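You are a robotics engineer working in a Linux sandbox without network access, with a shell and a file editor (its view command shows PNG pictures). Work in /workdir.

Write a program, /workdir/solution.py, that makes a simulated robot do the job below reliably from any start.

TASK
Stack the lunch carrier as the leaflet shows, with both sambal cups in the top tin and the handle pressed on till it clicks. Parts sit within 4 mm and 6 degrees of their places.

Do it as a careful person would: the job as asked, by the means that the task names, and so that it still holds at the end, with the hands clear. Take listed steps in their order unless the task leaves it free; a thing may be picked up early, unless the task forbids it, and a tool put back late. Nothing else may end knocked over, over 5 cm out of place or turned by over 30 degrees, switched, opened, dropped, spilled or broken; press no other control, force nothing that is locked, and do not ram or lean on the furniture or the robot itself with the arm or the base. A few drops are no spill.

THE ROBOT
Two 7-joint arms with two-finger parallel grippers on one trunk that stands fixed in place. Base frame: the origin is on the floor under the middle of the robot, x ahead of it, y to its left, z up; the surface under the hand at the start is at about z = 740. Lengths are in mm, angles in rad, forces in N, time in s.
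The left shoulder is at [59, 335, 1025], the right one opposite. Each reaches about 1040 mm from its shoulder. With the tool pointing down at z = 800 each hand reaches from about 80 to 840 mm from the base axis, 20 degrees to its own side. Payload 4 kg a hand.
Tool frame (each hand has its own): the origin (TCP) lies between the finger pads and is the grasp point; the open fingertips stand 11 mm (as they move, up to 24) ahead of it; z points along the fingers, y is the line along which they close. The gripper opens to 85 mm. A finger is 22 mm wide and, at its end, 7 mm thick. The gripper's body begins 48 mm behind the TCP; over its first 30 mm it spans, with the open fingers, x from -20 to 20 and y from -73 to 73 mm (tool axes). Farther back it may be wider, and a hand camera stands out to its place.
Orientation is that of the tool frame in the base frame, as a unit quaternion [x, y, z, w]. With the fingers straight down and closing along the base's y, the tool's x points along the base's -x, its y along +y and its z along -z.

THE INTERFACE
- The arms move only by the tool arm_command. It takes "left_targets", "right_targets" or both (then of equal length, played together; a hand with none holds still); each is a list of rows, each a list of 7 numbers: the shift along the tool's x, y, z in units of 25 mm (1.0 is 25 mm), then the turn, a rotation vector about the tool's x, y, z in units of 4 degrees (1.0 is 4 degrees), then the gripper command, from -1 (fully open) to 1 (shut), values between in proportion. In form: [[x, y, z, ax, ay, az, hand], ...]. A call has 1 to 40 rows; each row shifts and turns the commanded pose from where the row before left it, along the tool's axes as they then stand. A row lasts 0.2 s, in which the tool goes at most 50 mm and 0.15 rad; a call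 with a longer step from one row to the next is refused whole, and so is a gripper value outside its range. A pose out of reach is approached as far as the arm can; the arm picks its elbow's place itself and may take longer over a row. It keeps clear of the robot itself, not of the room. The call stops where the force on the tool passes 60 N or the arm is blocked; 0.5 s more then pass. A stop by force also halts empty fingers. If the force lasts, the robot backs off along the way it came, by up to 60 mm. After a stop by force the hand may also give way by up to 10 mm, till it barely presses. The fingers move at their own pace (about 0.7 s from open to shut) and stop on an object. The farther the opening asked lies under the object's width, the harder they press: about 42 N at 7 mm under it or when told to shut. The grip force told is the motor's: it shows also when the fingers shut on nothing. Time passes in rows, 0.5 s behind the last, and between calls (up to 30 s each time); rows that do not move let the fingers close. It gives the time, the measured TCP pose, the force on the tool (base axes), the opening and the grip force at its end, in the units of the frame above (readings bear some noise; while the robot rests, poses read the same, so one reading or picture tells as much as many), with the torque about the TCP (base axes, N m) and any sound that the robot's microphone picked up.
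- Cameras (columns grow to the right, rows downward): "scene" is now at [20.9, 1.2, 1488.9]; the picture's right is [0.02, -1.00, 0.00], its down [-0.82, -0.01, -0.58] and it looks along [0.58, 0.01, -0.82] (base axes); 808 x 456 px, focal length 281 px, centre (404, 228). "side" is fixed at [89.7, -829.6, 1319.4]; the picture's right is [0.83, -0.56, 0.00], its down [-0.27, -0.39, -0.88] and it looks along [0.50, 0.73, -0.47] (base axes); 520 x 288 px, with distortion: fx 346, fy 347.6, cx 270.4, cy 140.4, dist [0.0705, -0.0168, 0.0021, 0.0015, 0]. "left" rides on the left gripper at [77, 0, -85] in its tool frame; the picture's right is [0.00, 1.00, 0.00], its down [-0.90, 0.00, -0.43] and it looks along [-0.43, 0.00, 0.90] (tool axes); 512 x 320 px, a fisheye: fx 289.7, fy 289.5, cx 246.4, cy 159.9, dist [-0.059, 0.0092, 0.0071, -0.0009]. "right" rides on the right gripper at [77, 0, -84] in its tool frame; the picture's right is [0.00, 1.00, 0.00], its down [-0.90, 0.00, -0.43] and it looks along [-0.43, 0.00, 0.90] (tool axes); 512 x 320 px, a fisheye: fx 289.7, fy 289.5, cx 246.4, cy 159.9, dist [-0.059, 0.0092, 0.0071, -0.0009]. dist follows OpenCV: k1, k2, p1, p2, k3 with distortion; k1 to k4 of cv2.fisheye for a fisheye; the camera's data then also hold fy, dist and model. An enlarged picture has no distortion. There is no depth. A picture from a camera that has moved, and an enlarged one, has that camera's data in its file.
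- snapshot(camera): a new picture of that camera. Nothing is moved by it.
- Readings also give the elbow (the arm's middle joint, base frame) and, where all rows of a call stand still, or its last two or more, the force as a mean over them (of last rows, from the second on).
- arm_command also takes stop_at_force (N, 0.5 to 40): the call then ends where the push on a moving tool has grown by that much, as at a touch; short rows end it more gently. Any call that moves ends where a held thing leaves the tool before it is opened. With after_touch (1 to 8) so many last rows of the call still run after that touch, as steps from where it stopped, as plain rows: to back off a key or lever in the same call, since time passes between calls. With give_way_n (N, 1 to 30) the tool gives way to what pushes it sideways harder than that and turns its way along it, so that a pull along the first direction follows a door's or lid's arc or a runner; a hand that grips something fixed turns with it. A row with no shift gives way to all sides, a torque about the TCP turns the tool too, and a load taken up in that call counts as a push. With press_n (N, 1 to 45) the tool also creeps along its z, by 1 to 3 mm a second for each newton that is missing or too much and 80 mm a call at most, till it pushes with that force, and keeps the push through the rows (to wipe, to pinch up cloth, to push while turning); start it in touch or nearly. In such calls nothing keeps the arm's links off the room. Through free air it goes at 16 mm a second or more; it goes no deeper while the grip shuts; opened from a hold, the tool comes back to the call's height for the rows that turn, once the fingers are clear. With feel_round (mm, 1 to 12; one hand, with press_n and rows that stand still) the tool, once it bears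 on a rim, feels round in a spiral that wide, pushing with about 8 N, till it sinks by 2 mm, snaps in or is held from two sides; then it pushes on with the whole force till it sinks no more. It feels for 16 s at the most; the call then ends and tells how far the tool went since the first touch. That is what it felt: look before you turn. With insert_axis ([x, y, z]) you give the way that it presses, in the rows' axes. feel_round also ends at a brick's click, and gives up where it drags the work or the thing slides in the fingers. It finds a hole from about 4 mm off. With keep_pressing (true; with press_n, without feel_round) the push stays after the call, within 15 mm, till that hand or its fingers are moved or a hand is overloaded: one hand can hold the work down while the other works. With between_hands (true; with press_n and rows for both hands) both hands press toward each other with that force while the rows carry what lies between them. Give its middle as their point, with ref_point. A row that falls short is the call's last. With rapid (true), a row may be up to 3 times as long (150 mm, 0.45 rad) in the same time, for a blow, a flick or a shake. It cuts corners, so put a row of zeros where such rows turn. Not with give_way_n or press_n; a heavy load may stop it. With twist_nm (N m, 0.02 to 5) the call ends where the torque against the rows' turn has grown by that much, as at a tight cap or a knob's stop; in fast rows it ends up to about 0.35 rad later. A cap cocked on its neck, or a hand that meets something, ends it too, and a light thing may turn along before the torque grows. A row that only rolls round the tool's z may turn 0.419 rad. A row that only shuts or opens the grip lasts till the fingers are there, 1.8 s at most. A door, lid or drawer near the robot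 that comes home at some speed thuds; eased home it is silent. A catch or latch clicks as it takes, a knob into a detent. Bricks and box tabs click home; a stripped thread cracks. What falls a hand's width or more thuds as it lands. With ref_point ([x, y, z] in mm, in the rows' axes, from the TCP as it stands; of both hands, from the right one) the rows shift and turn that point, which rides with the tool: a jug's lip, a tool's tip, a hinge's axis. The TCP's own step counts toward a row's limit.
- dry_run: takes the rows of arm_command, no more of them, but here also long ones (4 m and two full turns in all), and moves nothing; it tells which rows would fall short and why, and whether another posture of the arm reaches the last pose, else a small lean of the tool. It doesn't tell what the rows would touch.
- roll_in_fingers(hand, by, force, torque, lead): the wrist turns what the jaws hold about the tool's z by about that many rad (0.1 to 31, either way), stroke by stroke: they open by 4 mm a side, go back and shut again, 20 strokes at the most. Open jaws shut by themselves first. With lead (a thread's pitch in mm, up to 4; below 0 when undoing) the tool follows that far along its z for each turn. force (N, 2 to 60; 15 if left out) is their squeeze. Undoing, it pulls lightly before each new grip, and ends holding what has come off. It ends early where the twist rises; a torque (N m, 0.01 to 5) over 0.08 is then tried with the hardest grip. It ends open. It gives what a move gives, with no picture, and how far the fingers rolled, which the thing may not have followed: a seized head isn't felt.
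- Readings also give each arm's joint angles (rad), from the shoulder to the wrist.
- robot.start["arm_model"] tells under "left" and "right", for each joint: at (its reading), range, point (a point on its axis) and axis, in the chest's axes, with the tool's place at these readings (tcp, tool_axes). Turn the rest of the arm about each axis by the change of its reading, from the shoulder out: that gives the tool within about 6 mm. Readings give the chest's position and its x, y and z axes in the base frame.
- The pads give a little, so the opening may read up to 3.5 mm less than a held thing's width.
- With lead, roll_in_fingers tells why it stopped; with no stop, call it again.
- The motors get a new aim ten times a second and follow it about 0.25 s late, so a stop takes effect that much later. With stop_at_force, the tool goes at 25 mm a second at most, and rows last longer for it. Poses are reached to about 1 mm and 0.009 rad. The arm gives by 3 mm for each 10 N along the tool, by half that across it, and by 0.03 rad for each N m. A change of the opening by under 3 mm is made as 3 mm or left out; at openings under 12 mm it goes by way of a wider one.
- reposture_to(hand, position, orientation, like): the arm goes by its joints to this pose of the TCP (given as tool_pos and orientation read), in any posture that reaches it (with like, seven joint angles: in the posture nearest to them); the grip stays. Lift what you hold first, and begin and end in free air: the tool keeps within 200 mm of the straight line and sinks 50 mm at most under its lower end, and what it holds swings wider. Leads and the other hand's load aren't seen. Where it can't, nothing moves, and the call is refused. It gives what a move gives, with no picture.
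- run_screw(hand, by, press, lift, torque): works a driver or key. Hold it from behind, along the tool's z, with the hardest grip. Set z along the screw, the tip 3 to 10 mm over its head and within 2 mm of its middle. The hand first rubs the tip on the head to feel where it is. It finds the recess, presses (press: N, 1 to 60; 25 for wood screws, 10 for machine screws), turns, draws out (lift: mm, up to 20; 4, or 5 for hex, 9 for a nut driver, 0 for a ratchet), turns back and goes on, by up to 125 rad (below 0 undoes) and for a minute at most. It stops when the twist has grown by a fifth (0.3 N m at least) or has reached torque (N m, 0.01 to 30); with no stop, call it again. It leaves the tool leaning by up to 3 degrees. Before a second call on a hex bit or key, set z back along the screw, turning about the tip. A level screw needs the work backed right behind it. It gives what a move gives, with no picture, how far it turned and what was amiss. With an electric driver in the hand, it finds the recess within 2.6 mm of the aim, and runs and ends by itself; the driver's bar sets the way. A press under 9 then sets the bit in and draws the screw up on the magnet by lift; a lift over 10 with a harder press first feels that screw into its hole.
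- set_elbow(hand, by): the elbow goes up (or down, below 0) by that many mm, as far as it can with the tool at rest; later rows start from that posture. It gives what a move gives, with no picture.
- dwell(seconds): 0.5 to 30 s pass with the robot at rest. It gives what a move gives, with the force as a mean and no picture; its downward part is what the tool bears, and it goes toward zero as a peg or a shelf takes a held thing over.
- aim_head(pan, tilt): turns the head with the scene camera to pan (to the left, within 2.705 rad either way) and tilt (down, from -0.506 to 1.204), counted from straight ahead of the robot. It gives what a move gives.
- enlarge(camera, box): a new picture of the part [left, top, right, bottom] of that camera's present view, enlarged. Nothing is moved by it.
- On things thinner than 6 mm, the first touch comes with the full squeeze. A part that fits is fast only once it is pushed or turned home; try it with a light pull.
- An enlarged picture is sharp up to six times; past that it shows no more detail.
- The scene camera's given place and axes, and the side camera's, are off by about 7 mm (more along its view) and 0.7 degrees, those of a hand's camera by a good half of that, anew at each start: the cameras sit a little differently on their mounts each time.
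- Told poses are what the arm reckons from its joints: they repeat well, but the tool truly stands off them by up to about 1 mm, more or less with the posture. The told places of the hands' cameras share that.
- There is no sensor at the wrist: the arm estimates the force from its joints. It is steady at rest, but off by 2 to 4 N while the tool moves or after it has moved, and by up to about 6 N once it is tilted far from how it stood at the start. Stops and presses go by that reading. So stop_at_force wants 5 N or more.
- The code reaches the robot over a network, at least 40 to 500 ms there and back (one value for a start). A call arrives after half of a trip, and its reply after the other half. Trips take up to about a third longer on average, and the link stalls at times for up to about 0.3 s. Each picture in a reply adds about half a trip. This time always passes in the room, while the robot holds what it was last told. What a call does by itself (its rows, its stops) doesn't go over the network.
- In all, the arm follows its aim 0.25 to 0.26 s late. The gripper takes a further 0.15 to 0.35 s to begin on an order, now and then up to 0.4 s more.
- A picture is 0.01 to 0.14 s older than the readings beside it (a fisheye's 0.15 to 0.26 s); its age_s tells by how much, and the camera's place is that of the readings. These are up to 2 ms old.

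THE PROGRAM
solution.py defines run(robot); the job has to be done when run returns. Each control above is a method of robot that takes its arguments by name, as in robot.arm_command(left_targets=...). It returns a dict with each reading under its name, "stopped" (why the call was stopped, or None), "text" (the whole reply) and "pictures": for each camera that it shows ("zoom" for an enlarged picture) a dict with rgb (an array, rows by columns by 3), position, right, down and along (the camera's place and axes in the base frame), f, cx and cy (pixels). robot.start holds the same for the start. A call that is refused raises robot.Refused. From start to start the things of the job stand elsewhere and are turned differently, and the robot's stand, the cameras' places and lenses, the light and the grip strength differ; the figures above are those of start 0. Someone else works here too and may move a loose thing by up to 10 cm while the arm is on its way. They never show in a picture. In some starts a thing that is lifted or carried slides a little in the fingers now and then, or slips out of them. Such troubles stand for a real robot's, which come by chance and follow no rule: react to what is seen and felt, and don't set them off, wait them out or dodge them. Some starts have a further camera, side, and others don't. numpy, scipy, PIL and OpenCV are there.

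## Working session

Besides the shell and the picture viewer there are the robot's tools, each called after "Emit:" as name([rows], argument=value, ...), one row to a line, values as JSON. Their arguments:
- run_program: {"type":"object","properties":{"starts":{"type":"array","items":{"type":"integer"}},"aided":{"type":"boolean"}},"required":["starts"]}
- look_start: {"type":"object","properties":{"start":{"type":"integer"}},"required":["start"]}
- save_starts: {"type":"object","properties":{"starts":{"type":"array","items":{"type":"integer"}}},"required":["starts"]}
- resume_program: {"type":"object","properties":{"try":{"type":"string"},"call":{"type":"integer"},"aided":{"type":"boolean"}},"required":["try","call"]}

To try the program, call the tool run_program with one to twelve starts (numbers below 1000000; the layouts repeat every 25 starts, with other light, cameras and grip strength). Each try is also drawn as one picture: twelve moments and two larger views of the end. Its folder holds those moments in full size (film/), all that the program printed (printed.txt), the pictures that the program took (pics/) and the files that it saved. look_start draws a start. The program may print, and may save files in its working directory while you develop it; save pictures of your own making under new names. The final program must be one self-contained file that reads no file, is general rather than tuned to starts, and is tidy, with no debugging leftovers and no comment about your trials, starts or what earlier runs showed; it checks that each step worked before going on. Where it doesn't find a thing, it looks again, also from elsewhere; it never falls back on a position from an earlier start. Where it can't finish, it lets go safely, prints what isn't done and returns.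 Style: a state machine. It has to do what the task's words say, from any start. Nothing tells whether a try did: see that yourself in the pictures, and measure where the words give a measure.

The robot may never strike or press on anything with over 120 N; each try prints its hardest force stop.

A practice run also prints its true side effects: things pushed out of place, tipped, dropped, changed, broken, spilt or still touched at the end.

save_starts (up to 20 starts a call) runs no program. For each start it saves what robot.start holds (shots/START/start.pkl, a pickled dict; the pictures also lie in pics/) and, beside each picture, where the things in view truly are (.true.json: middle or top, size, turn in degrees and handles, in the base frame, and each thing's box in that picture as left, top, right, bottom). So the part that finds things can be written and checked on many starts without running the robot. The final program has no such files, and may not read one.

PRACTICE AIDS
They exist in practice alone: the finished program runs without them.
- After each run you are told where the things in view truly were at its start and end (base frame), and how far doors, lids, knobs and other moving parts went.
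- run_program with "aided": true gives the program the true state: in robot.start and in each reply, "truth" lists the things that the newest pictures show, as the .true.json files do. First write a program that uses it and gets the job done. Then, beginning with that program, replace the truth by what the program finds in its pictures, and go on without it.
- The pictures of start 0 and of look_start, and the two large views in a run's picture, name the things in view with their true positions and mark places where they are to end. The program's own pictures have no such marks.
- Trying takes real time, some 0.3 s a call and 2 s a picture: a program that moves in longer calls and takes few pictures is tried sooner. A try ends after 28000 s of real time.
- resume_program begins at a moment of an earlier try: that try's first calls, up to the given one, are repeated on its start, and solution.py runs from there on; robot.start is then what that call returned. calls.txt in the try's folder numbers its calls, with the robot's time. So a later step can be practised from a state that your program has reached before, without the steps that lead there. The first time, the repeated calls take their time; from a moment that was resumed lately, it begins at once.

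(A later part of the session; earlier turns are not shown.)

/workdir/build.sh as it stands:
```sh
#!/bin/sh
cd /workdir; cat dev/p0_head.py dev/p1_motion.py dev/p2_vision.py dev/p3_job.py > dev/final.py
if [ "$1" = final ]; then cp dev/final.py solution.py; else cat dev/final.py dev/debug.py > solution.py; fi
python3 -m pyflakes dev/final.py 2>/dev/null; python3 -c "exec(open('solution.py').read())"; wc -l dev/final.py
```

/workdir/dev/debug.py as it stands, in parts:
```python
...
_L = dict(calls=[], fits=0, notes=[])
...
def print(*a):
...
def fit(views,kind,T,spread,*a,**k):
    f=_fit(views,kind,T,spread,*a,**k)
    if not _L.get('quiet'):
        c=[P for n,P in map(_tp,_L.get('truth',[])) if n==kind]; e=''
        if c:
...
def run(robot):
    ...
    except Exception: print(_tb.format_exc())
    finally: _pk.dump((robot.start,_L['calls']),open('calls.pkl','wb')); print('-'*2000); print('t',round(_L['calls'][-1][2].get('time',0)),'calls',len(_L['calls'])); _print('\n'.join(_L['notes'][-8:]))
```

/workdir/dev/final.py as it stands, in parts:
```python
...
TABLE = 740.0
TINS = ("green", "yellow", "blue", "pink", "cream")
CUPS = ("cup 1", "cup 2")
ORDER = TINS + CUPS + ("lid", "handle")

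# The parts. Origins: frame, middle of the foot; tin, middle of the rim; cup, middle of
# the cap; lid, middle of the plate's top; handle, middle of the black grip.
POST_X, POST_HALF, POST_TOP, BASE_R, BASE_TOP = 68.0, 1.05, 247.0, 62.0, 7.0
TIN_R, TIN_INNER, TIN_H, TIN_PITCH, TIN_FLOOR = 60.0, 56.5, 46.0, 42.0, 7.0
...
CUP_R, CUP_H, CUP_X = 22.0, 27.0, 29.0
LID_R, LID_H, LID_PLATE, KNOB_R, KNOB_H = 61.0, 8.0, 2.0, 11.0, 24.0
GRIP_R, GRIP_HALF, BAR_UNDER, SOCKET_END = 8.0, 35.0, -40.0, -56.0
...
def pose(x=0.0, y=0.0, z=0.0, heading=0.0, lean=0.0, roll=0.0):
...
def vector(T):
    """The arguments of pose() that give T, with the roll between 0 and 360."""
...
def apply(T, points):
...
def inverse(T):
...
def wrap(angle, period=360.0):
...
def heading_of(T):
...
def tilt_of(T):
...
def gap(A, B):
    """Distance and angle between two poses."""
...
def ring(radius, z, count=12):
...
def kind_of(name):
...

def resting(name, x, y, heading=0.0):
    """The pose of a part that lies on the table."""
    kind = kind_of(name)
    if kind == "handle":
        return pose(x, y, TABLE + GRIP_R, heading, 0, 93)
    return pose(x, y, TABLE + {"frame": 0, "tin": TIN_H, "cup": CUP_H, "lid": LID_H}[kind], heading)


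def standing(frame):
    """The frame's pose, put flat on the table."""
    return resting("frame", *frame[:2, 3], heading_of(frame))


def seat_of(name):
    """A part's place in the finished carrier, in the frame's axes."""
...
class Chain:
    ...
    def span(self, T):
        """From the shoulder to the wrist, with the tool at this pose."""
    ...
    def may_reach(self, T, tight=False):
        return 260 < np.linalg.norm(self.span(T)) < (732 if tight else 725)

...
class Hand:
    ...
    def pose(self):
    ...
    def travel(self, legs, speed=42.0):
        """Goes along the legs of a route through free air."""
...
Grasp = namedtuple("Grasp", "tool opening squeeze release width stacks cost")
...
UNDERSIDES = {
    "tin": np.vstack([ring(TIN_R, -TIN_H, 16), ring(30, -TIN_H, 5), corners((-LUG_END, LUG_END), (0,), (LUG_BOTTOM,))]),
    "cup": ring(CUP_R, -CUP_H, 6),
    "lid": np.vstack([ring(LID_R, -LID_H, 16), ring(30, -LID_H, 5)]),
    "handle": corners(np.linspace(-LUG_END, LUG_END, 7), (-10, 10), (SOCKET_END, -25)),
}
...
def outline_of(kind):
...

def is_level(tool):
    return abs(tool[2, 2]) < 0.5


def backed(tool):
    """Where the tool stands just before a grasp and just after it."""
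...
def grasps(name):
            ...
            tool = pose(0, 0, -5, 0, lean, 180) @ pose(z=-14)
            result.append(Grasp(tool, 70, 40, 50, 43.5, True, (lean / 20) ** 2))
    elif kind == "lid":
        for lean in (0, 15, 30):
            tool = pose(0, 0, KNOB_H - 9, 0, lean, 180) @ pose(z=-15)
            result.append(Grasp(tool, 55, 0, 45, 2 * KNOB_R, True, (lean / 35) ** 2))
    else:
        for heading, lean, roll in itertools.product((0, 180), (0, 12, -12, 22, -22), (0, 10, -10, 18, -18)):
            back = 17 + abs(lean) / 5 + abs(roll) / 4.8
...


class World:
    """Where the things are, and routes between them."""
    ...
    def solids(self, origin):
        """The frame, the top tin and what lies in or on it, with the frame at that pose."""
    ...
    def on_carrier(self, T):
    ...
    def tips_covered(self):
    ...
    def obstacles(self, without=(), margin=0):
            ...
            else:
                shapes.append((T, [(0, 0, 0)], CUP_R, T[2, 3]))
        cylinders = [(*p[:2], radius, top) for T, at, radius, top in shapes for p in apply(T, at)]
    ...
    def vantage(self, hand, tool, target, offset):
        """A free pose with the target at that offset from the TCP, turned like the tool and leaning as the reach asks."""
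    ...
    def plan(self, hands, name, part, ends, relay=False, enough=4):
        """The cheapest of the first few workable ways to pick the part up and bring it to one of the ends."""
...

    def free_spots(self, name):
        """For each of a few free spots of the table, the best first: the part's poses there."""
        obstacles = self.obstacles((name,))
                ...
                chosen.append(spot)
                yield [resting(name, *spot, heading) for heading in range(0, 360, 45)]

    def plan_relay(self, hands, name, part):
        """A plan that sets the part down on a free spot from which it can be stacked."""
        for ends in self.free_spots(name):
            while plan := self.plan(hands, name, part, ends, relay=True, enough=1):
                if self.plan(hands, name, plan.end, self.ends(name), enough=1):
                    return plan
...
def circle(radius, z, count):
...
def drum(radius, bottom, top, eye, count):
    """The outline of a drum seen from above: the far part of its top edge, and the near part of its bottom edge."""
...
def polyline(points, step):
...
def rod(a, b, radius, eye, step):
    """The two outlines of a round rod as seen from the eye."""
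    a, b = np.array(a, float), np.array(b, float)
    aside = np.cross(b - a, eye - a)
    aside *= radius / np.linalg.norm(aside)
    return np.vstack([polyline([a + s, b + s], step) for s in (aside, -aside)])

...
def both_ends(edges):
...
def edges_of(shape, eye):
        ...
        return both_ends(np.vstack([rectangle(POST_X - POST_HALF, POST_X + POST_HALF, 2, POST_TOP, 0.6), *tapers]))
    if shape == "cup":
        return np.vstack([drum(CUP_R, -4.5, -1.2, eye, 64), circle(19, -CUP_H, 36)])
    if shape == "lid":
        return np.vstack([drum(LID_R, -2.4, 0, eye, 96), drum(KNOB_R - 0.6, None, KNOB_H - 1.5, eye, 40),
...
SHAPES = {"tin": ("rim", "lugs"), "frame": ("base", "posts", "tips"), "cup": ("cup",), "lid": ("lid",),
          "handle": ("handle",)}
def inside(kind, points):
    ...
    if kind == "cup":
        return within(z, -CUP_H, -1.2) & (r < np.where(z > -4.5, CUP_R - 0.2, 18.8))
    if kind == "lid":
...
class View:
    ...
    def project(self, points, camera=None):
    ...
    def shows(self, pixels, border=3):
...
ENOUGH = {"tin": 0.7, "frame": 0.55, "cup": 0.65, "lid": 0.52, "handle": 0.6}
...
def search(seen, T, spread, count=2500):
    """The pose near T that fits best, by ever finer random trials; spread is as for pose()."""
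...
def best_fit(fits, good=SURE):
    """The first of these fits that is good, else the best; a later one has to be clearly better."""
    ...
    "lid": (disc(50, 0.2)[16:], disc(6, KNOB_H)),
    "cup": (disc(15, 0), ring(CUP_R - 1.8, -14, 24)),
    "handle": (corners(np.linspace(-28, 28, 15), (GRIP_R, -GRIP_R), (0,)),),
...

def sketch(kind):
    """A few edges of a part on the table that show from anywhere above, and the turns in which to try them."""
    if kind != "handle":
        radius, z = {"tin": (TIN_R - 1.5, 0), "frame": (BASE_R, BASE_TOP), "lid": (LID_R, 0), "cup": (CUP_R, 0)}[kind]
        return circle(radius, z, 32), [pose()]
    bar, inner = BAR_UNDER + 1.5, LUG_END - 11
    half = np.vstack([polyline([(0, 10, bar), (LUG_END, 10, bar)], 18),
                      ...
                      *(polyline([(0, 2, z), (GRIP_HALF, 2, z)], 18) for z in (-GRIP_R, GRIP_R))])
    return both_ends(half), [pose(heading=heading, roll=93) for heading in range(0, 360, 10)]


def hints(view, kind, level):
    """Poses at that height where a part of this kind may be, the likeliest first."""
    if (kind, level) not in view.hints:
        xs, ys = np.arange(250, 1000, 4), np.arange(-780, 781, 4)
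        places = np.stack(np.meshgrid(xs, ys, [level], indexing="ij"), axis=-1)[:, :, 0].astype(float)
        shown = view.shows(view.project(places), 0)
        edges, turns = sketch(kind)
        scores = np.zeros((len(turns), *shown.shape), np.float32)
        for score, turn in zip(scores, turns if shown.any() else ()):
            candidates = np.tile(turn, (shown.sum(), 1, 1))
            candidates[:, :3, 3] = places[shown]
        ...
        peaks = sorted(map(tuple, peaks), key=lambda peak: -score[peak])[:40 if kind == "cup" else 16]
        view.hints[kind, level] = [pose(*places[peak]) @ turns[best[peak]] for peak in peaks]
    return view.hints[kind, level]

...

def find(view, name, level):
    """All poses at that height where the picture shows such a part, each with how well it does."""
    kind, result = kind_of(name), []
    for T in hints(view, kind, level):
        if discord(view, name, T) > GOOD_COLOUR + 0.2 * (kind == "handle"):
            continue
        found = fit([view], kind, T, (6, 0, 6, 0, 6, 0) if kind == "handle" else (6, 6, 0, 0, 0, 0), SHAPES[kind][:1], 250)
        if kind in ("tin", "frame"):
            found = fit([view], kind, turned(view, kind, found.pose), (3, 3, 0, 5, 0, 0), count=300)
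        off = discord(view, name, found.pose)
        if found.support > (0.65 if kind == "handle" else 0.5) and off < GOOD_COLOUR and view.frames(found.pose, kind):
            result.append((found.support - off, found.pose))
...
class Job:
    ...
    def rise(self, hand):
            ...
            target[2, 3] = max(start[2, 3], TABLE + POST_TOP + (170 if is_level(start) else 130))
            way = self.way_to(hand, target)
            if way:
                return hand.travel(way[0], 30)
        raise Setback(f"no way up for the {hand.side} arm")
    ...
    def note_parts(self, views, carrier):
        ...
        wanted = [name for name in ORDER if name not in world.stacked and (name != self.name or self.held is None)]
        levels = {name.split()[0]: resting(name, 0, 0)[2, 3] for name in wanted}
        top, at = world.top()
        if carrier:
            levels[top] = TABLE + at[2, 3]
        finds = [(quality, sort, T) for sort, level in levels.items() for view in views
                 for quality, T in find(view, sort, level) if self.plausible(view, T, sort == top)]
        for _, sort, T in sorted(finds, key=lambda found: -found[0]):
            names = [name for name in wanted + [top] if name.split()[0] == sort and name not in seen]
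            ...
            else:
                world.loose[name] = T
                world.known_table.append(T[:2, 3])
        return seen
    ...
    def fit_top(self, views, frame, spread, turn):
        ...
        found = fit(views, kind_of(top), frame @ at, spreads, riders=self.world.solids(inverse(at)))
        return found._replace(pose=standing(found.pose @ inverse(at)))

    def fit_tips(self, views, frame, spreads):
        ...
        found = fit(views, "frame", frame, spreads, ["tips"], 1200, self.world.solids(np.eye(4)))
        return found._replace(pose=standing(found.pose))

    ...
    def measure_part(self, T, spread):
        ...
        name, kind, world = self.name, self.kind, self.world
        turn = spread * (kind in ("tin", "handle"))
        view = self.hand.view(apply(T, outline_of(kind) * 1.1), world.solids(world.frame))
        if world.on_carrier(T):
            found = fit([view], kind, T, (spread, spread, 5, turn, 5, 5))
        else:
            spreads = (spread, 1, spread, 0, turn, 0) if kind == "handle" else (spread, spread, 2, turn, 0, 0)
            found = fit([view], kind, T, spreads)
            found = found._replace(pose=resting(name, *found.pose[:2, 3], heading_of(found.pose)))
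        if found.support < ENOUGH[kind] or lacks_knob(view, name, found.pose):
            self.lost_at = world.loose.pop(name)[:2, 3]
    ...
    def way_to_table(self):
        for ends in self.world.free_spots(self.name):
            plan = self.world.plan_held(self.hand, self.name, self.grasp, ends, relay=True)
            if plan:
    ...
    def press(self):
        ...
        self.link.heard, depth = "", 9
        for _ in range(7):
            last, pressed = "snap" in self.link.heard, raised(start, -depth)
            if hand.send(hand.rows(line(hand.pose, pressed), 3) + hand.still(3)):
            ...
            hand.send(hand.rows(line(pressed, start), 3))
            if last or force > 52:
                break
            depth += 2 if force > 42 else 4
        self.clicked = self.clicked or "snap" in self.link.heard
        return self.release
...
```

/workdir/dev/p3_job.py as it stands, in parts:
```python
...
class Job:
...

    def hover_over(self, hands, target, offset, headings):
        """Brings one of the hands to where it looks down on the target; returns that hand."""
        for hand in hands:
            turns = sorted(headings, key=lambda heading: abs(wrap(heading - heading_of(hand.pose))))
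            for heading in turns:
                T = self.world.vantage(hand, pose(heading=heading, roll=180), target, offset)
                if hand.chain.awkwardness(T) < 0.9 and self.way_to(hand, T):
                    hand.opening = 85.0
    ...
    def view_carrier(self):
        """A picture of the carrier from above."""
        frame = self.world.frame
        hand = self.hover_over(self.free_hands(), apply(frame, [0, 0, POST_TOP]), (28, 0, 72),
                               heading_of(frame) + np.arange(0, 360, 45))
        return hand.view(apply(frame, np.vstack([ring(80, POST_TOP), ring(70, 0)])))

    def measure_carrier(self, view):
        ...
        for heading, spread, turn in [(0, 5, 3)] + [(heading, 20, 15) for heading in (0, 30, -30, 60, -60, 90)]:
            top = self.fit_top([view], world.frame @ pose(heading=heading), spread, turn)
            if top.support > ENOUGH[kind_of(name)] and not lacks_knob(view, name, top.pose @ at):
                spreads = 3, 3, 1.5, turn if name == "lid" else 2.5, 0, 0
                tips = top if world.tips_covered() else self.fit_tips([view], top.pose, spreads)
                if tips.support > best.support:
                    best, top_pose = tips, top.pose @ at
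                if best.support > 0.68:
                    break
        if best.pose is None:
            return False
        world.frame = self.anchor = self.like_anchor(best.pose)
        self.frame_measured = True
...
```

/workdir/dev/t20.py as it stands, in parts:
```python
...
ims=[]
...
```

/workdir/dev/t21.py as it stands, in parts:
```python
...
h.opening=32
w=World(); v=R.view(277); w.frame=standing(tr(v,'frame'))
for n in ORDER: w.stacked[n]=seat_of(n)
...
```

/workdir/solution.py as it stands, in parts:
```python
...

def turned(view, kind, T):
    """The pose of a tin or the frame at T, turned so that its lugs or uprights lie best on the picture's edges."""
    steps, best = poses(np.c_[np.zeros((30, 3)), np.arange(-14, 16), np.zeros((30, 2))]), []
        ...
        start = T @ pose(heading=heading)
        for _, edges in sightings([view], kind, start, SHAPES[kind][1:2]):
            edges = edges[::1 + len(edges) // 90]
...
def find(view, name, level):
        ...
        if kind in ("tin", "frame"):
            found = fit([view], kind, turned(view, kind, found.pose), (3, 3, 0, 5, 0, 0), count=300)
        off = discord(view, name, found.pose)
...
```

View /workdir/view/a.png

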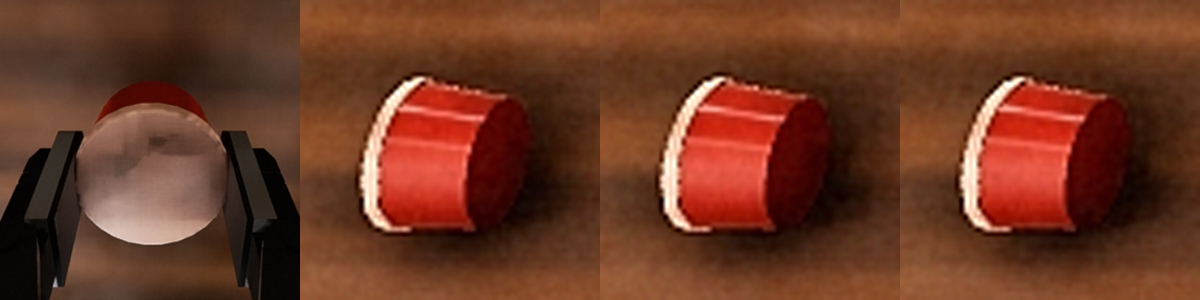

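```bash
cd /workdir; mkdir -p bak/c5a; cp dev/p[0-3]_*.py dev/debug.py bak/c5a/; cat > /tmp/ed1.py <<'E'
def sub(f,a,b,n=1):
    s=open(f).read(); assert s.count(a)==n,(f,a,s.count(a)); open(f,'w').write(s.replace(a,b))
p0,p1,p2,p3=('dev/'+n+'.py' for n in ('p0_head','p1_motion','p2_vision','p3_job'))
# ---- geometry
sub(p0,'''def resting(name, x, y, heading=0.0):
    """The pose of a part that lies on the table."""
    kind = kind_of(name)
    if kind == "handle":
        return pose(x, y, TABLE + GRIP_R, heading, 0, 93)
    return pose(x, y, TABLE + {"frame": 0, "tin": TIN_H, "cup": CUP_H, "lid": LID_H}[kind], heading)


def standing(frame):
    """The frame's pose, put flat on the table."""
    return resting("frame", *frame[:2, 3], heading_of(frame))
''','''def is_level(T):
    return abs(T[2, 2]) < 0.5


def resting(name, x, y, heading=0.0, way=UPRIGHT):
    """The pose of a part that rests on the table. The handle always lies; a cup that has fallen may rest any way."""
    kind = kind_of(name)
    if kind == "handle":
        return pose(x, y, TABLE + GRIP_R, heading, 0, 93)
    if way == ON_ITS_SIDE:
        return pose(x, y, TABLE + CUP_R + 0.6, heading, 83)
    if way == UPSIDE_DOWN:
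        return pose(x, y, TABLE - 0.6, heading, 0, 180)
    return pose(x, y, TABLE + {"frame": 0, "tin": TIN_H, "cup": CUP_H, "lid": LID_H}[kind], heading)


def way_of(T):
    return round(tilt_of(T) / 90)


def settled(name, T):
    """The pose at rest on the table that is nearest to T."""
    rolls = kind_of(name) == "cup" and is_level(T)
    return resting(name, *T[:2, 3], heading_of(T @ pose(lean=-90 * rolls)), way_of(T))


def sliding(kind, T, shift, rise, turn):
    """Amounts, as for pose() in a part's own axes, by which it may slide, rise and turn on the table."""
    up = np.argmax(np.abs(T[2, :3]))
    amounts = np.r_[np.full(3, float(shift)), np.zeros(3)]
    amounts[up], amounts[5 - up] = rise, turn * (kind == "tin" or is_level(T))
    return amounts
''')
sub(p0,'''ORDER = TINS + CUPS + ("lid", "handle")
''','''ORDER = TINS + CUPS + ("lid", "handle")
UPRIGHT, ON_ITS_SIDE, UPSIDE_DOWN = range(3)
''')
# ---- planning
sub(p1,'''def is_level(tool):
    return abs(tool[2, 2]) < 0.5


''','')
sub(p1,'''        return 260 < np.linalg.norm(self.span(T)) < (732 if tight else 725)''','''        low, high = (215, 732) if tight else (260, 725)
        return low < np.linalg.norm(self.span(T)) < high''')
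sub(p1,'''    "cup": ring(CUP_R, -CUP_H, 6),''','''    "cup": np.vstack([ring(CUP_R, 0, 8), ring(CUP_R - 3, -CUP_H, 8)]),''')
sub(p1,'''            result.append(Grasp(tool, 70, 40, 50, 43.5, True, (lean / 20) ** 2))
''','''            result.append(Grasp(tool, 70, 40, 50, 43.5, True, (lean / 20) ** 2))
        # A cup that has fallen over is held aslant, so that the hand can give it a quarter turn.
        for lean in (42, -42):
            result.append(Grasp(pose(0, 0, -5, 0, lean, 180) @ pose(z=-14), 62, 40, 52, 43.5, False, 3))
        for lean in (132, -132):
            result.append(Grasp(pose(0, 0, -20, 0, lean, 180) @ pose(z=-14), 62, 37, 50, 40.5, False, 3))
''')
sub(p1,'''                shapes.append((T, [(0, 0, 0)], CUP_R, T[2, 3]))''','''                top = apply(T, UNDERSIDES["cup"])[:, 2].max()
                shapes.append((T, [(0, 0, -CUP_H / 2)], CUP_R + 4 * is_level(T), top))''')
sub(p1,'''    def free_spots(self, name):
        """For each of a few free spots of the table, the best first: the part's poses there."""''','''    def free_spots(self, name, way):
        """For each of a few free spots of the table, the best first: the part's poses there."""''')
sub(p1,'''[resting(name, *spot, heading) for''','''[resting(name, *spot, heading, way) for''')
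sub(p1,'''        """A plan that sets the part down on a free spot from which it can be stacked."""
        for ends in self.free_spots(name):
            while plan := self.plan(hands, name, part, ends, relay=True, enough=1):
                if self.plan(hands, name, plan.end, self.ends(name), enough=1):''','''        """A plan that sets the part down on a free spot from which it can be stacked, or turned further."""
        way = ON_ITS_SIDE if way_of(part) == UPSIDE_DOWN else UPRIGHT
        for ends in self.free_spots(name, way):
            while plan := self.plan(hands, name, part, ends, relay=True, enough=1):
                if way == ON_ITS_SIDE or self.plan(hands, name, plan.end, self.ends(name), enough=1):''')
# ---- vision
sub(p2,'''    """The two outlines of a round rod as seen from the eye."""
    a, b = np.array(a, float), np.array(b, float)
    aside = np.cross(b - a, eye - a)
    aside *= radius / np.linalg.norm(aside)
    return np.vstack([polyline([a + s, b + s], step) for s in (aside, -aside)])''','''    """The two outlines of a round rod as seen from the eye; one that tapers has a radius for each end."""
    ends = np.array([a, b], float)
    aside = np.cross(ends[1] - ends[0], eye - ends[0])
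    aside = np.outer(radius, aside / np.linalg.norm(aside))
    return np.vstack([polyline(ends + aside, step), polyline(ends - aside, step)])''')
sub(p2,'''    if shape == "cup":
        return np.vstack([drum(CUP_R, -4.5, -1.2, eye, 64), circle(19, -CUP_H, 36)])
''','''    if shape == "cup" and eye[2] > 0.35 * np.hypot(*eye[:2]):
        return np.vstack([drum(CUP_R, -4.5, -1.2, eye, 64), circle(19, -CUP_H, 36)])
    if shape == "cup":
        return np.vstack([circle(CUP_R, -1.2, 48), circle(CUP_R, -4.5, 48), circle(19, -CUP_H, 48),
                          rod((0, 0, -7), (0, 0, 1 - CUP_H), (20.8, 19.1), eye, 2)])
''')
sub(p2,'''(r < np.where(z > -4.5, CUP_R - 0.2, 18.8))''','''(r < np.where(z > -4.5, CUP_R - 0.2, 20.9 + 0.08 * z))''')
sub(p2,'''    "cup": (disc(15, 0), ring(CUP_R - 1.8, -14, 24)),''','''    "cup": (disc(15, 0), np.vstack([ring(CUP_R - 1.8, -14, 24), ring(10, -CUP_H)])),''')
sub(p2,'''def sketch(kind):
    """A few edges of a part on the table that show from anywhere above, and the turns in which to try them."""
    if kind != "handle":
        radius, z = {"tin": (TIN_R - 1.5, 0), "frame": (BASE_R, BASE_TOP), "lid": (LID_R, 0), "cup": (CUP_R, 0)}[kind]
        return circle(radius, z, 32), [pose()]
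''','''def sketch(kind, rest):
    """A few edges of a part, resting so, that show from anywhere above."""
    if kind == "cup" and way_of(rest) != UPRIGHT:
        return np.vstack([circle(CUP_R, -3, 20), circle(19, -CUP_H, 16)])
    if kind != "handle":
        radius, z = {"tin": (TIN_R - 1.5, 0), "frame": (BASE_R, BASE_TOP), "lid": (LID_R, 0), "cup": (CUP_R, 0)}[kind]
        return circle(radius, z, 32)
''')
sub(p2,'''    return both_ends(half), [pose(heading=heading, roll=93) for heading in range(0, 360, 10)]


def hints(view, kind, level):
    """Poses at that height where a part of this kind may be, the likeliest first."""
    if (kind, level) not in view.hints:
        xs, ys = np.arange(250, 1000, 4), np.arange(-780, 781, 4)
        places = np.stack(np.meshgrid(xs, ys, [level], indexing="ij"), axis=-1)[:, :, 0].astype(float)
        shown = view.shows(view.project(places), 0)
        edges, turns = sketch(kind)
''','''    return both_ends(half)


def hints(view, kind, rest):
    """Poses, as high and tilted as rest, where a part of this kind may be, the likeliest first."""
    key = kind, rest.tobytes()
    if key not in view.hints:
        xs, ys = np.arange(250, 1000, 4), np.arange(-780, 781, 4)
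        places = np.stack(np.meshgrid(xs, ys, [rest[2, 3]], indexing="ij"), axis=-1)[:, :, 0].astype(float)
        shown = view.shows(view.project(places), 0)
        edges = sketch(kind, rest)
        turns = [pose(0, 0, -rest[2, 3], heading) @ rest for heading in range(0, 360, 10 if is_level(rest) else 360)]
''')
sub(p2,'''        view.hints[kind, level] = [pose(*places[peak]) @ turns[best[peak]] for peak in peaks]
    return view.hints[kind, level]''','''        view.hints[key] = [pose(*places[peak]) @ turns[best[peak]] for peak in peaks]
    return view.hints[key]''')
sub(p2,'''def find(view, name, level):
    """All poses at that height where the picture shows such a part, each with how well it does."""
    kind, result = kind_of(name), []
    for T in hints(view, kind, level):
        if discord(view, name, T) > GOOD_COLOUR + 0.2 * (kind == "handle"):
            continue
        found = fit([view], kind, T, (6, 0, 6, 0, 6, 0) if kind == "handle" else (6, 6, 0, 0, 0, 0), SHAPES[kind][:1], 250)
''','''def find(view, name, rest):
    """All poses, as high and tilted as rest, where the picture shows such a part, each with how well it does."""
    kind, lying, result = kind_of(name), is_level(rest), []
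    for T in hints(view, kind, rest):
        if discord(view, name, T) > GOOD_COLOUR + 0.2 * lying:
            continue
        found = fit([view], kind, T, sliding(kind, T, 6, 0, 6 * lying), SHAPES[kind][:1], 250)
''')
sub(p2,'''(0.65 if kind == "handle" else 0.5) and off''','''(0.65 if way_of(rest) else 0.5) and off''')
# ---- job
sub(p3,'''        levels = {name.split()[0]: resting(name, 0, 0)[2, 3] for name in wanted}
        top, at = world.top()
        if carrier:
            levels[top] = TABLE + at[2, 3]
        finds = [(quality, sort, T) for sort, level in levels.items() for view in views
                 for quality, T in find(view, sort, level) if self.plausible(view, T, sort == top)]
''','''        rests = [(sort, resting(sort, 0, 0)) for sort in dict.fromkeys(name.split()[0] for name in wanted)]
        if any(name in CUPS for name in wanted) and any(self.setbacks[name] for name in CUPS):
            rests += [("cup", resting("cup", 0, 0, 0, way)) for way in (ON_ITS_SIDE, UPSIDE_DOWN)]
        top, at = world.top()
        if carrier:
            rests.append((top, pose(z=TABLE + at[2, 3])))
        finds = [(quality, sort, T) for sort, rest in rests for view in views
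                 for quality, T in find(view, sort, rest) if self.plausible(view, T, sort == top)]
''')
sub(p3,'''                world.loose[name] = T
                world.known_table''','''                world.loose[name] = settled(name, T)
                world.known_table''')
sub(p3,'''standing(found.pose @ inverse(at))''','''settled("frame", found.pose @ inverse(at))''')
sub(p3,'''standing(found.pose)''','''settled("frame", found.pose)''')
sub(p3,'''        turn = spread * (kind in ("tin", "handle"))
        view = self.hand.view(apply(T, outline_of(kind) * 1.1), world.solids(world.frame))
        if world.on_carrier(T):
            found = fit([view], kind, T, (spread, spread, 5, turn, 5, 5))
        else:
            spreads = (spread, 1, spread, 0, turn, 0) if kind == "handle" else (spread, spread, 2, turn, 0, 0)
            found = fit([view], kind, T, spreads)
            found = found._replace(pose=resting(name, *found.pose[:2, 3], heading_of(found.pose)))
''','''        view = self.hand.view(apply(T, outline_of(kind) * 1.1), world.solids(world.frame))
        if world.on_carrier(T):
            found = fit([view], kind, T, (spread, spread, 5, spread * (kind in ("tin", "handle")), 5, 5))
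        else:
            found = fit([view], kind, T, sliding(kind, T, spread, 1 if kind == "handle" else 2, spread))
            found = found._replace(pose=settled(name, found.pose))
''')
sub(p3,'''        for ends in self.world.free_spots(self.name):
''','''        from_below = self.kind == "cup" and self.plan.grasp.tool[2, 2] > 0
        for ends in self.world.free_spots(self.name, ON_ITS_SIDE if from_below else UPRIGHT):
''')
sub(p3,'''            way = self.way_to(hand, target)
            if way:
                return hand.travel(way[0], 30)''','''            way = self.way_to(hand, target) or self.way_to(hand, target, tight=True)
            if way:
                return hand.travel(way[0], 30)''')
sub(p3,'''        for _ in range(7):
            last,''','''        for _ in range(9):
            last,''')
sub(p3,'''            if last or force > 52:
                break
            depth += 2 if force > 42 else 4
''','''            if last or force > 50 or depth > 50:
                break
            depth *= 1 + 7 / max(force, 14)
''')
E
python3 /tmp/ed1.py; grep -n "standing" dev/p*.py; sed -i 's/standing(/settled("frame",/' dev/t20.py dev/t21.py; ./build.sh
```

```text
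1764 dev/final.py
```

```bash
cd /workdir; cat > /tmp/ed2.py <<'E'
exec(open('/tmp/ed1.py').read().split('# ---- geometry')[0])
sub(p3,'''    def hover_over(self, hands, target, offset, headings):
        """Brings one of the hands to where it looks down on the target; returns that hand."""
        for hand in hands:
            turns = sorted(headings, key=lambda heading: abs(wrap(heading - heading_of(hand.pose))))
            for heading in turns:
                T = self.world.vantage(hand, pose(heading=heading, roll=180), target, offset)
                if hand''','''    def hover_over(self, hands, target, offset, headings, drawback=lambda eye: 0):
        """Brings one of the hands to where it looks down on the target; returns that hand."""
        for hand in hands:
            options = [self.world.vantage(hand, pose(heading=heading, roll=180), target, offset) for heading in headings]
            for T in sorted(options, key=lambda T: gap(hand.pose, T)[1] + drawback((T @ hand.mount)[:3, 3])):
                if hand''')
sub(p3,'''        """A picture of the carrier from above."""
        frame = self.world.frame
        hand = self.hover_over(self.free_hands(), apply(frame, [0, 0, POST_TOP]), (28, 0, 72),
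                               heading_of(frame) + np.arange(0, 360, 45))
''','''        """A picture of the carrier from above, if possible with neither upright seen end on."""
        frame = self.world.frame

        def end_on(eye):
            return 8 * max(0, 36 - abs(abs(apply(inverse(frame), eye)[0]) - POST_X))

        hand = self.hover_over(self.free_hands(), apply(frame, [0, 0, POST_TOP]), (28, 0, 72),
                               heading_of(frame) + np.arange(0, 360, 30), end_on)
''')
sub(p3,'''            top = self.fit_top([view], world.frame @ pose(heading=heading), spread, turn)
            if top.support > ENOUGH[kind_of(name)] and not lacks_knob(view, name, top.pose @ at):
                spreads = 3, 3, 1.5, turn if name == "lid" else 2.5, 0, 0
                tips = top if world.tips_covered() else self.fit_tips([view], top.pose, spreads)
                if tips.support > best.support:
                    best, top_pose = tips, top.pose @ at
                if best.support > 0.68:
                    break
''','''            top = self.fit_top([view], world.frame @ pose(heading=heading), spread, turn)
            if 0.4 < top.support < 0.78:
                top = best_fit([top, self.fit_top([view], top.pose, 8, 7)])
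            if top.support > ENOUGH[kind_of(name)] and not lacks_knob(view, name, top.pose @ at):
                spreads = (1.2, 1.2, 1.5, 1, 0, 0), (3, 3, 1.5, turn if name == "lid" else 2.5, 0, 0)
                tips = top if world.tips_covered() else best_fit(self.fit_tips([view], top.pose, s) for s in spreads)
                if tips.support > best.support + 0.03:
                    best, top_pose = tips, top.pose @ at
                if best.support > (0.78 if spread < 20 else 0.68):
                    break
''')
E
python3 /tmp/ed2.py; cat > dev/t23.py <<'E'
# offline test of measure_carrier on the pictures of aided runs
exec(open('dev/tr.py').read()); exec(open('dev/p3_job.py').read())
rng=np.random.default_rng(1); E=[]
for d in sys.argv[2:]:
    R=Run(d); st=''; ns=[]
    for l in open(d+'/printed.txt'):
        if l.startswith('['): st=l
        m=re.search(r'fit#(\d+) frame s(3|1.2) ',l)
        if m and re.search('inspect|measure',st) and int(m[1]) not in ns: ns.append(int(m[1]))
    o=[]
    for n in ns[:10]:
        v=R.view(n); F=settled('frame',tr(v,'frame')); J=Job.__new__(Job); w=J.world=World(); J.anchor=None
        for k,T in map(truth_pose,v.truth):
            if T is not None and k not in('frame','handle') and np.linalg.norm(T[:2,3]-F[:2,3])<40 and T[2,3]<975:
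                if k=='cup': k='cup 1' if (inverse(F)@T)[0,3]>0 else 'cup 2'
                w.stacked[k]=seat_of(k)
        big=sys.argv[1]=='big'
        w.frame=F@pose(*rng.uniform(-1,1,2)*(17 if big else 2.5),0,rng.uniform(-1,1)*(14 if big else 2.5))
        t0=time.time(); ok=J.measure_carrier(v); e=wrap(vector(inverse(F)@w.frame)); e[3]=wrap(e[3],180)
        cx=apply(inverse(F),v.camera[:3,3])[0]
        E.append((np.hypot(*e[:2]),abs(e[3]),abs(abs(cx)-68),time.time()-t0))
        if not ok or E[-1][0]>1.8 or E[-1][1]>1.3: o.append(f"#{n} {w.top()[0]} {'' if ok else 'FAIL'} {E[-1][0]:.1f}/{e[3]:.1f} cx{cx:.0f}")
    print(d,len(ns),' | '.join(o),flush=True)
E=np.array(E); print(np.percentile(E,[50,90,100],axis=0).round(1))
E
(python3 dev/t23.py small runs/013_start* runs/012_start* > /tmp/a.txt &  python3 dev/t23.py big runs/013_start* runs/012_start* > /tmp/b.txt; wait); cat /tmp/a.txt /tmp/b.txt
```

```text
runs/013_start1 9 #138 pink  2.3/0.1 cx22
runs/013_start2 14 
runs/013_start4 11 #151 pink  2.9/-1.7 cx-66 | #226 cream  1.9/-0.6 cx-66
runs/013_start5 9 #22 frame  2.5/0.1 cx16
runs/013_start6 10 #22 frame  2.0/2.0 cx-68
runs/013_start8 9 
runs/012_start10 9 
runs/012_start11 9 
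runs/012_start16 9 
runs/012_start21 9 #165 cream  2.1/-0.4 cx60
runs/012_start3 12 
runs/012_start7 9 #51 green  1.9/0.4 cx-53
[[ 0.9  0.4 19.9  0.1]
 [ 1.5  0.8 45.5  0.1]
 [ 2.9  2.  66.8  1.2]]
runs/013_start1 9 #138 pink  2.3/0.1 cx22
runs/013_start2 14 
runs/013_start4 11 #151 pink  2.9/-1.8 cx-66 | #226 cream  1.9/-0.6 cx-66
runs/013_start5 9 #22 frame  2.5/0.1 cx16 | #238 lid  0.9/-9.0 cx52
runs/013_start6 10 #22 frame  2.0/2.0 cx-68
runs/013_start8 9 #237 lid FAIL 19.5/7.2 cx85
runs/012_start10 9 
runs/012_start11 9 #245 lid  7.1/2.6 cx78
runs/012_start16 9 
runs/012_start21 9 #165 cream  2.1/-0.4 cx60 | #240 lid  2.5/-0.5 cx43
runs/012_start3 12 
runs/012_start7 9 #51 green  1.9/0.4 cx-53
[[ 0.9  0.4 19.9  0.2]
 [ 1.6  0.8 45.5  0.3]
 [19.5  9.  66.8  1.1]]
```

```bash
cd /workdir; cat > /tmp/ed3.py <<'E'
exec(open('/tmp/ed1.py').read().split('# ---- geometry')[0])
sub(p2,'''def turned(view, kind, T):
    """The pose of a tin or the frame at T, turned so that its lugs or uprights lie best on the picture's edges."""''','''def turned(view, kind, T, shape):
    """The pose of a tin or the frame at T, turned so that the named shape of it lies best on the picture's edges."""''')
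sub(p2,'''sightings([view], kind, start, SHAPES[kind][1:2])''','''sightings([view], kind, start, [shape])''')
sub(p2,'''turned(view, kind, found.pose), (3''','''turned(view, kind, found.pose, SHAPES[kind][1]), (3''')
sub(p3,'''                spreads = (1.2, 1.2, 1.5, 1, 0, 0), (3, 3, 1.5, turn if name == "lid" else 2.5, 0, 0)
                tips = top if world.tips_covered() else best_fit(self.fit_tips([view], top.pose, s) for s in spreads)
''','''                rough = turned(view, "frame", top.pose, "tips") if name == "lid" and spread == 20 else top.pose
                tips = top if world.tips_covered() else best_fit(
                    self.fit_tips([view], rough, (play, play, 1.5, play, 0, 0)) for play in (1.2, 3))
''')
E
python3 /tmp/ed3.py; (python3 dev/t23.py big runs/013_start* > /tmp/a.txt &  python3 dev/t23.py big runs/012_start* > /tmp/b.txt; wait); cat /tmp/a.txt /tmp/b.txt
cat > dev/x2.py <<'E'

# ---- EXPERIMENT: lay a cup on its side / upside down by hand, then let the program put it right
ORDER = CUPS
_X = dict(step=0)
_choose = Job.choose
def _ch(self):
    w, name = self.world, self.name
    if self.held is None and way_of(w.loose[name]) == UPRIGHT and _X['step'] >= 3:
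        print('EXPERIMENT: upright again'); w.stacked = {n: np.eye(4) for n in CUPS}; return None
    if self.held is None and _X['step'] < 2:
        for hand in self.hands: self.park(hand)
        way = _X['step'] + 1
        if way_of(w.loose[name]) == way - 1:
            for ends in w.free_spots(name, way):
                k = int(abs(w.frame[0, 3])) % 8
                p = w.plan(self.hands, name, w.loose[name], (ends[k:] + ends[:k])[:3], relay=True, enough=1)
                if p:
                    self.plan, self.tries = p, Counter(); _X['step'] += 1; self.setbacks[name] += 1
                    print('      EXPERIMENT way', way, p.hand.side, vector(p.end).round()); return self.look
            print('EXPERIMENT no plan'); return None
    if _X['step'] == 2: _X['step'] = 3
    if self.held is None and way_of(w.loose[name]) != UPRIGHT:
        for hand in self.hands: self.park(hand)
        self.plan, self.tries = w.plan_relay(self.hands, name, w.loose[name]), Counter()
        print('      EXPERIMENT righting', self.plan.hand.side, vector(self.plan.end).round()); return self.look
    return _choose(self)
_ch.__name__ = 'choose'; Job.choose = _ch
_unseen = Job.unseen
Job.unseen = lambda self: set()
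_np2 = Job.note_parts
def _np3(self, views, carrier):
    global ORDER
    if not all(h.calibrated for h in self.hands): ORDER = TINS + CUPS
    s = _np2(self, views, carrier); ORDER = CUPS
    print('      cups', [(vector(self.world.loose[n]).round(), way_of(self.world.loose[n])) for n in CUPS if n in self.world.loose], [(t['centre'], t['tilt']) for t in _L.get('truth', []) if 'cup' in t['name']])
    return s
Job.note_parts = _np3
E
python3 - <<'E'
s=open('/workdir/dev/debug.py').read()
s=s.replace("""    if not _L.get('quiet'):
        c=""","""    if not _L.get('quiet') and kind=='cup':
        c=[t for t in _L.get('truth',[]) if 'cup' in t['name']]; m=apply(f.pose,[0,0,-13.5]); e=''
        if c: t=min(c,key=lambda t:np.linalg.norm(t['centre']-m)); e=f" err {(m-t['centre']).round(1)} tilt {tilt_of(f.pose):.0f}/{t['tilt']}"
        print(f"      fit#{len(_L['calls'])} {kind} s{max(spread[:2])} sup {f.support:.2f} d {wrap(vector(inverse(T)@f.pose)).round(1)}{e}")
    elif not _L.get('quiet'):
        c=""")
s=s.replace("print('-'*2000)","print('-'*1500)")
open('/workdir/dev/debug.py','w').write(s)
E
./build.sh; cat dev/x2.py >> solution.py
```

```text
runs/013_start1 9 #138 pink  2.3/0.1 cx22
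runs/013_start2 14 
runs/013_start4 11 #151 pink  2.9/-1.8 cx-66 | #226 cream  1.9/-0.6 cx-66
runs/013_start5 9 #22 frame  2.5/0.1 cx16
runs/013_start6 10 #22 frame  2.0/2.0 cx-68
runs/013_start8 9 
[[ 0.9  0.3 21.3  0.2]
 [ 1.7  0.8 48.6  0.2]
 [ 2.9  2.  60.9  1.1]]
runs/012_start10 9 
runs/012_start11 9 
runs/012_start16 9 
runs/012_start21 9 #165 cream  2.1/-0.4 cx60
runs/012_start3 12 
runs/012_start7 9 #51 green  1.9/0.4 cx-53
[[ 0.8  0.4 19.4  0.2]
 [ 1.3  0.7 37.   0.2]
 [ 2.1  1.1 66.8  0.3]]
1770 dev/final.py
```

```bash
cd /workdir; sed -i 's/: ORDER = TINS + CUPS$/: ORDER = TINS + CUPS + ("lid", "handle")/' dev/x2.py; ./build.sh; cat dev/x2.py >> solution.py
```

```text
1770 dev/final.py
```

Emit:
run_program(starts=[2,5,10], aided=true)

```text
start 2: the program ran to its end; ended at 111 s after 46 calls; force stops 0; side effects: none; picture: runs/014_start2/film.png
truly, at the start (base frame, mm): lunch carrier frame middle [595.0, 136.0, 863.0], turned 94.0 degrees; green lunch tin middle [481.0, -122.0, 763.0], turned -29.0 degrees; yellow lunch tin middle [405.0, 488.0, 763.0], turned 80.0 degrees; blue lunch tin middle [398.0, 51.0, 763.0], turned 6.0 degrees; pink lunch tin middle [595.0, 346.0, 763.0], turned 29.0 degrees; cream lunch tin middle [382.0, 277.0, 763.0], turned 37.0 degrees; sambal cup middle [600.0, -281.0, 753.0], turned 97.0 degrees; sambal cup middle [615.0, -376.0, 753.0], turned 2.0 degrees; lunch carrier lid middle [361.0, -321.0, 756.0], turned -72.0 degrees; lunch carrier handle middle [553.0, 561.0, 749.0], turned -70.0 degrees
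truly, at the end (base frame, mm): lunch carrier frame middle [595.0, 136.0, 863.0], turned 94.0 degrees; green lunch tin middle [481.0, -122.0, 763.0], turned -29.0 degrees; yellow lunch tin middle [405.0, 488.0, 763.0], turned 80.0 degrees; blue lunch tin middle [398.0, 51.0, 763.0], turned 6.0 degrees; pink lunch tin middle [595.0, 346.0, 763.0], turned 29.0 degrees; cream lunch tin middle [382.0, 277.0, 763.0], turned 37.0 degrees; sambal cup middle [380.0, -178.0, 761.0], turned -73.0 degrees; sambal cup middle [615.0, -376.0, 753.0], turned 2.0 degrees; lunch carrier lid middle [361.0, -321.0, 756.0], turned -72.0 degrees; lunch carrier handle middle [553.0, 561.0, 749.0], turned -70.0 degrees
), 0)] [([600.0, -281.0, 753.0], 0), ([615.0, -376.0, 753.0], 0)]
      EXPERIMENT way 1 left [ 370. -180.  763.  180.   83.    0.]
[68s #25] cup 1 look
      fit#27 cup s14.0 sup 1.00 d [-0.8 -0.3 -1.   0.   0.   0. ] err [ 1.4 -0.9 -0.5] tilt 0/0
      fit#29 cup s4.0 sup 1.00 d [-0.7 -0.1 -1.6  0.   0.   0. ] err [ 0.7 -1.  -1.1] tilt 0/0
[78s #29] cup 1 take
      fit#34 cup s2.0 sup 0.98 d [ 0.1 -1.4 -1.8 -0.1 -2.9 10.5] err [ 1.4 -0.4 -1.3] tilt 11/0
[86s #34] cup 1 carry
[92s #35] cup 1 set_down
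      fit#36 cup s2.0 sup 0.93 d [-0.9  0.3 -2.2  0.   0.9 -2.3] err [ 3.9 -0.6 -0.8] tilt 84/86
[101s #42] cup 1 survey
      seen 3 of 10 missing {'blue', 'lid', 'cream', 'pink', 'green', 'yellow', 'handle'}
      cups [(array([ 367., -180.,  763., -175.,   83.,    0.]), 1), (array([ 617., -376.,  767.,    0.,    0.,    0.]), 0)] [([380.0, -178.0, 761.0], 83), ([615.0, -376.0, 753.0], 0)]
EXPERIMENT no plan
Not done: cup 1, cup 2
------------------------------------------------------------------------------------------------------------------------------------------------------------------------------------------------------------------------------------------------------------------------------------------------------------------------------------------------------------------------------------------------------------------------------------------------------------------------------------------------------------------------------------------------------------------------------------------------------------------------------------------------------------------------------------------------------------------------------------------------------------------------------------------------------------------------------------------------------------------------------------------------------------------------------------------------------------------------------------------------------------------------------------------------------------------------------------------------------------------------------------------------------------------------------------------------------------------------------------------------------------------------------------------------------------------------------------------------------------------------------------------------------------------------------------------------------------------------------------------------------------------------------------------------------------
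t 0 calls 46
EXPERIMENT no plan
Not done: cup 1, cup 2

start 5: the program ran to its end; ended at 114 s after 44 calls; force stops 0; side effects: none; picture: runs/014_start5/film.png
truly, at the start (base frame, mm): lunch carrier frame middle [611.0, 47.0, 863.0], turned 169.0 degrees; green lunch tin middle [607.0, -116.0, 763.0], turned -11.0 degrees; yellow lunch tin middle [390.0, 354.0, 763.0], turned 123.0 degrees; blue lunch tin middle [382.0, -106.0, 763.0], turned -143.0 degrees; pink lunch tin middle [606.0, 237.0, 763.0], turned -9.0 degrees; cream lunch tin middle [384.0, 156.0, 763.0], turned -101.0 degrees; sambal cup middle [590.0, -249.0, 753.0], turned -62.0 degrees; sambal cup middle [700.0, -268.0, 753.0], turned -13.0 degrees; lunch carrier lid middle [389.0, -321.0, 756.0], turned -12.0 degrees; lunch carrier handle middle [698.0, 410.0, 749.0], turned -125.0 degrees
truly, at the end (base frame, mm): lunch carrier frame middle [611.0, 47.0, 863.0], turned 169.0 degrees; green lunch tin middle [607.0, -116.0, 763.0], turned -11.0 degrees; yellow lunch tin middle [390.0, 354.0, 763.0], turned 123.0 degrees; blue lunch tin middle [382.0, -106.0, 763.0], turned -143.0 degrees; pink lunch tin middle [606.0, 237.0, 763.0], turned -9.0 degrees; cream lunch tin middle [384.0, 156.0, 763.0], turned -101.0 degrees; sambal cup middle [483.0, 18.0, 761.0], turned 89.0 degrees; sambal cup middle [700.0, -268.0, 753.0], turned -13.0 degrees; lunch carrier lid middle [389.0, -321.0, 756.0], turned -12.0 degrees; lunch carrier handle middle [698.0, 410.0, 749.0], turned -125.0 degrees
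,    0.]), 0)] [([590.0, -249.0, 753.0], 0), ([700.0, -268.0, 753.0], 0)]
      EXPERIMENT way 1 right [470.  20. 763. 180.  83.   0.]
[72s #25] cup 1 look
      fit#27 cup s14.0 sup 1.00 d [-3.5  0.8 -0.4  0.   0.   0. ] err [-1.4  0.1  0.1] tilt 0/0
      fit#29 cup s4.0 sup 1.00 d [-0.1 -0.2 -1.5  0.   0.   0. ] err [-1.5 -0.1 -1. ] tilt 0/0
[80s #29] cup 1 take
      fit#34 cup s2.0 sup 0.95 d [-0.2  1.3 -2.5 -0.  -4.8  0.4] err [-0.9  0.8 -2.7] tilt 5/0
[88s #34] cup 1 carry
[94s #35] cup 1 set_down
      fit#36 cup s2.0 sup 0.92 d [ 1.1 -0.8 -1.4 -0.  -0.3  0.3] err [ 3.8 -0.9 -1.6] tilt 81/86
[105s #40] cup 1 survey
      seen 3 of 10 missing {'green', 'pink', 'lid', 'yellow', 'cream', 'blue', 'handle'}
      cups [(array([ 470.,   18.,  763., -178.,   83.,    0.]), 1), (array([ 703., -269.,  767.,    0.,    0.,    0.]), 0)] [([483.0, 18.0, 761.0], 83), ([700.0, -268.0, 753.0], 0)]
EXPERIMENT no plan
Not done: cup 1, cup 2
----------------------------------------------------------------------------------------------------------------------------------------------------------------------------------------------------------------------------------------------------------------------------------------------------------------------------------------------------------------------------------------------------------------------------------------------------------------------------------------------------------------------------------------------------------------------------------------------------------------------------------------------------------------------------------------------------------------------------------------------------------------------------------------------------------------------------------------------------------------------------------------------------------------------------------------------------------------------------------------------------------------------------------------------------------------------------------------------------------------------------------------------------------------------------------------------------------------------------------------------------------------------------------------------------------------------------------------------------------------------------------------------------------------------------------------------------------------------------------------------------------------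--------------------------------------------
t 0 calls 44
EXPERIMENT no plan
Not done: cup 1, cup 2

start 10: the program ran to its end; ended at 120 s after 44 calls; force stops 0; side effects: none; picture: runs/014_start10/film.png
truly, at the start (base frame, mm): lunch carrier frame middle [704.0, -54.0, 863.0], turned 98.0 degrees; green lunch tin middle [655.0, -226.0, 763.0], turned 175.0 degrees; yellow lunch tin middle [547.0, 360.0, 763.0], turned 95.0 degrees; blue lunch tin middle [474.0, -211.0, 763.0], turned 107.0 degrees; pink lunch tin middle [706.0, 109.0, 763.0], turned -177.0 degrees; cream lunch tin middle [515.0, 178.0, 763.0], turned -100.0 degrees; sambal cup middle [762.0, -486.0, 753.0], turned 130.0 degrees; sambal cup middle [659.0, -440.0, 753.0], turned 119.0 degrees; lunch carrier lid middle [485.0, -408.0, 756.0], turned 104.0 degrees; lunch carrier handle middle [690.0, 319.0, 749.0], turned 91.0 degrees
truly, at the end (base frame, mm): lunch carrier frame middle [704.0, -54.0, 863.0], turned 98.0 degrees; green lunch tin middle [655.0, -226.0, 763.0], turned 175.0 degrees; yellow lunch tin middle [547.0, 360.0, 763.0], turned 95.0 degrees; blue lunch tin middle [474.0, -211.0, 763.0], turned 107.0 degrees; pink lunch tin middle [706.0, 109.0, 763.0], turned -177.0 degrees; cream lunch tin middle [515.0, 178.0, 763.0], turned -100.0 degrees; sambal cup middle [762.0, -486.0, 753.0], turned 130.0 degrees; sambal cup middle [518.0, -7.0, 761.0], turned -132.0 degrees; lunch carrier lid middle [485.0, -408.0, 756.0], turned 104.0 degrees; lunch carrier handle middle [690.0, 319.0, 749.0], turned 91.0 degrees
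   0.,    0.]), 0)] [([762.0, -486.0, 753.0], 0), ([659.0, -440.0, 753.0], 0)]
      EXPERIMENT way 1 right [510.   0. 763. 135.  83. 360.]
[75s #25] cup 1 look
      fit#27 cup s14.0 sup 1.00 d [-5.   7.4 -0.   0.   0.   0. ] err [ 0.5 -0.1  0.5] tilt 0/0
      fit#29 cup s4.0 sup 1.00 d [-0.3  0.8 -1.   0.   0.   0. ] err [ 0.1  0.6 -0.5] tilt 0/0
[86s #29] cup 1 take
      fit#34 cup s2.0 sup 0.95 d [ 0.3  0.4 -1.5  0.  -0.3 -1.4] err [ 0.2  0.1 -0.9] tilt 1/0
[94s #34] cup 1 carry
[101s #35] cup 1 set_down
      fit#36 cup s2.0 sup 0.96 d [ 0.2  0.3 -2.  -0.  -1.9  1.3] err [ 1.8 -3.  -1.2] tilt 81/83
[109s #40] cup 1 survey
      seen 3 of 10 missing {'yellow', 'cream', 'blue', 'green', 'handle', 'pink', 'lid'}
      cups [(array([510.,   2., 763., 136.,  83., 360.]), 1), (array([ 769., -495.,  767.,    0.,    0.,    0.]), 0)] [([762.0, -486.0, 753.0], 0), ([518.0, -7.0, 761.0], 83)]
EXPERIMENT no plan
Not done: cup 1, cup 2
----------------------------------------------------------------------------------------------------------------------------------------------------------------------------------------------------------------------------------------------------------------------------------------------------------------------------------------------------------------------------------------------------------------------------------------------------------------------------------------------------------------------------------------------------------------------------------------------------------------------------------------------------------------------------------------------------------------------------------------------------------------------------------------------------------------------------------------------------------------------------------------------------------------------------------------------------------------------------------------------------------------------------------------------------------------------------------------------------------------------------------------------------------------------------------------------------------------------------------------------------------------------------------------------------------------------------------------------------------------------------------------------------------------------------------------------------------------------------------------------------------------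--------------------------------------------
t 0 calls 44
EXPERIMENT no plan
Not done: cup 1, cup 2
```

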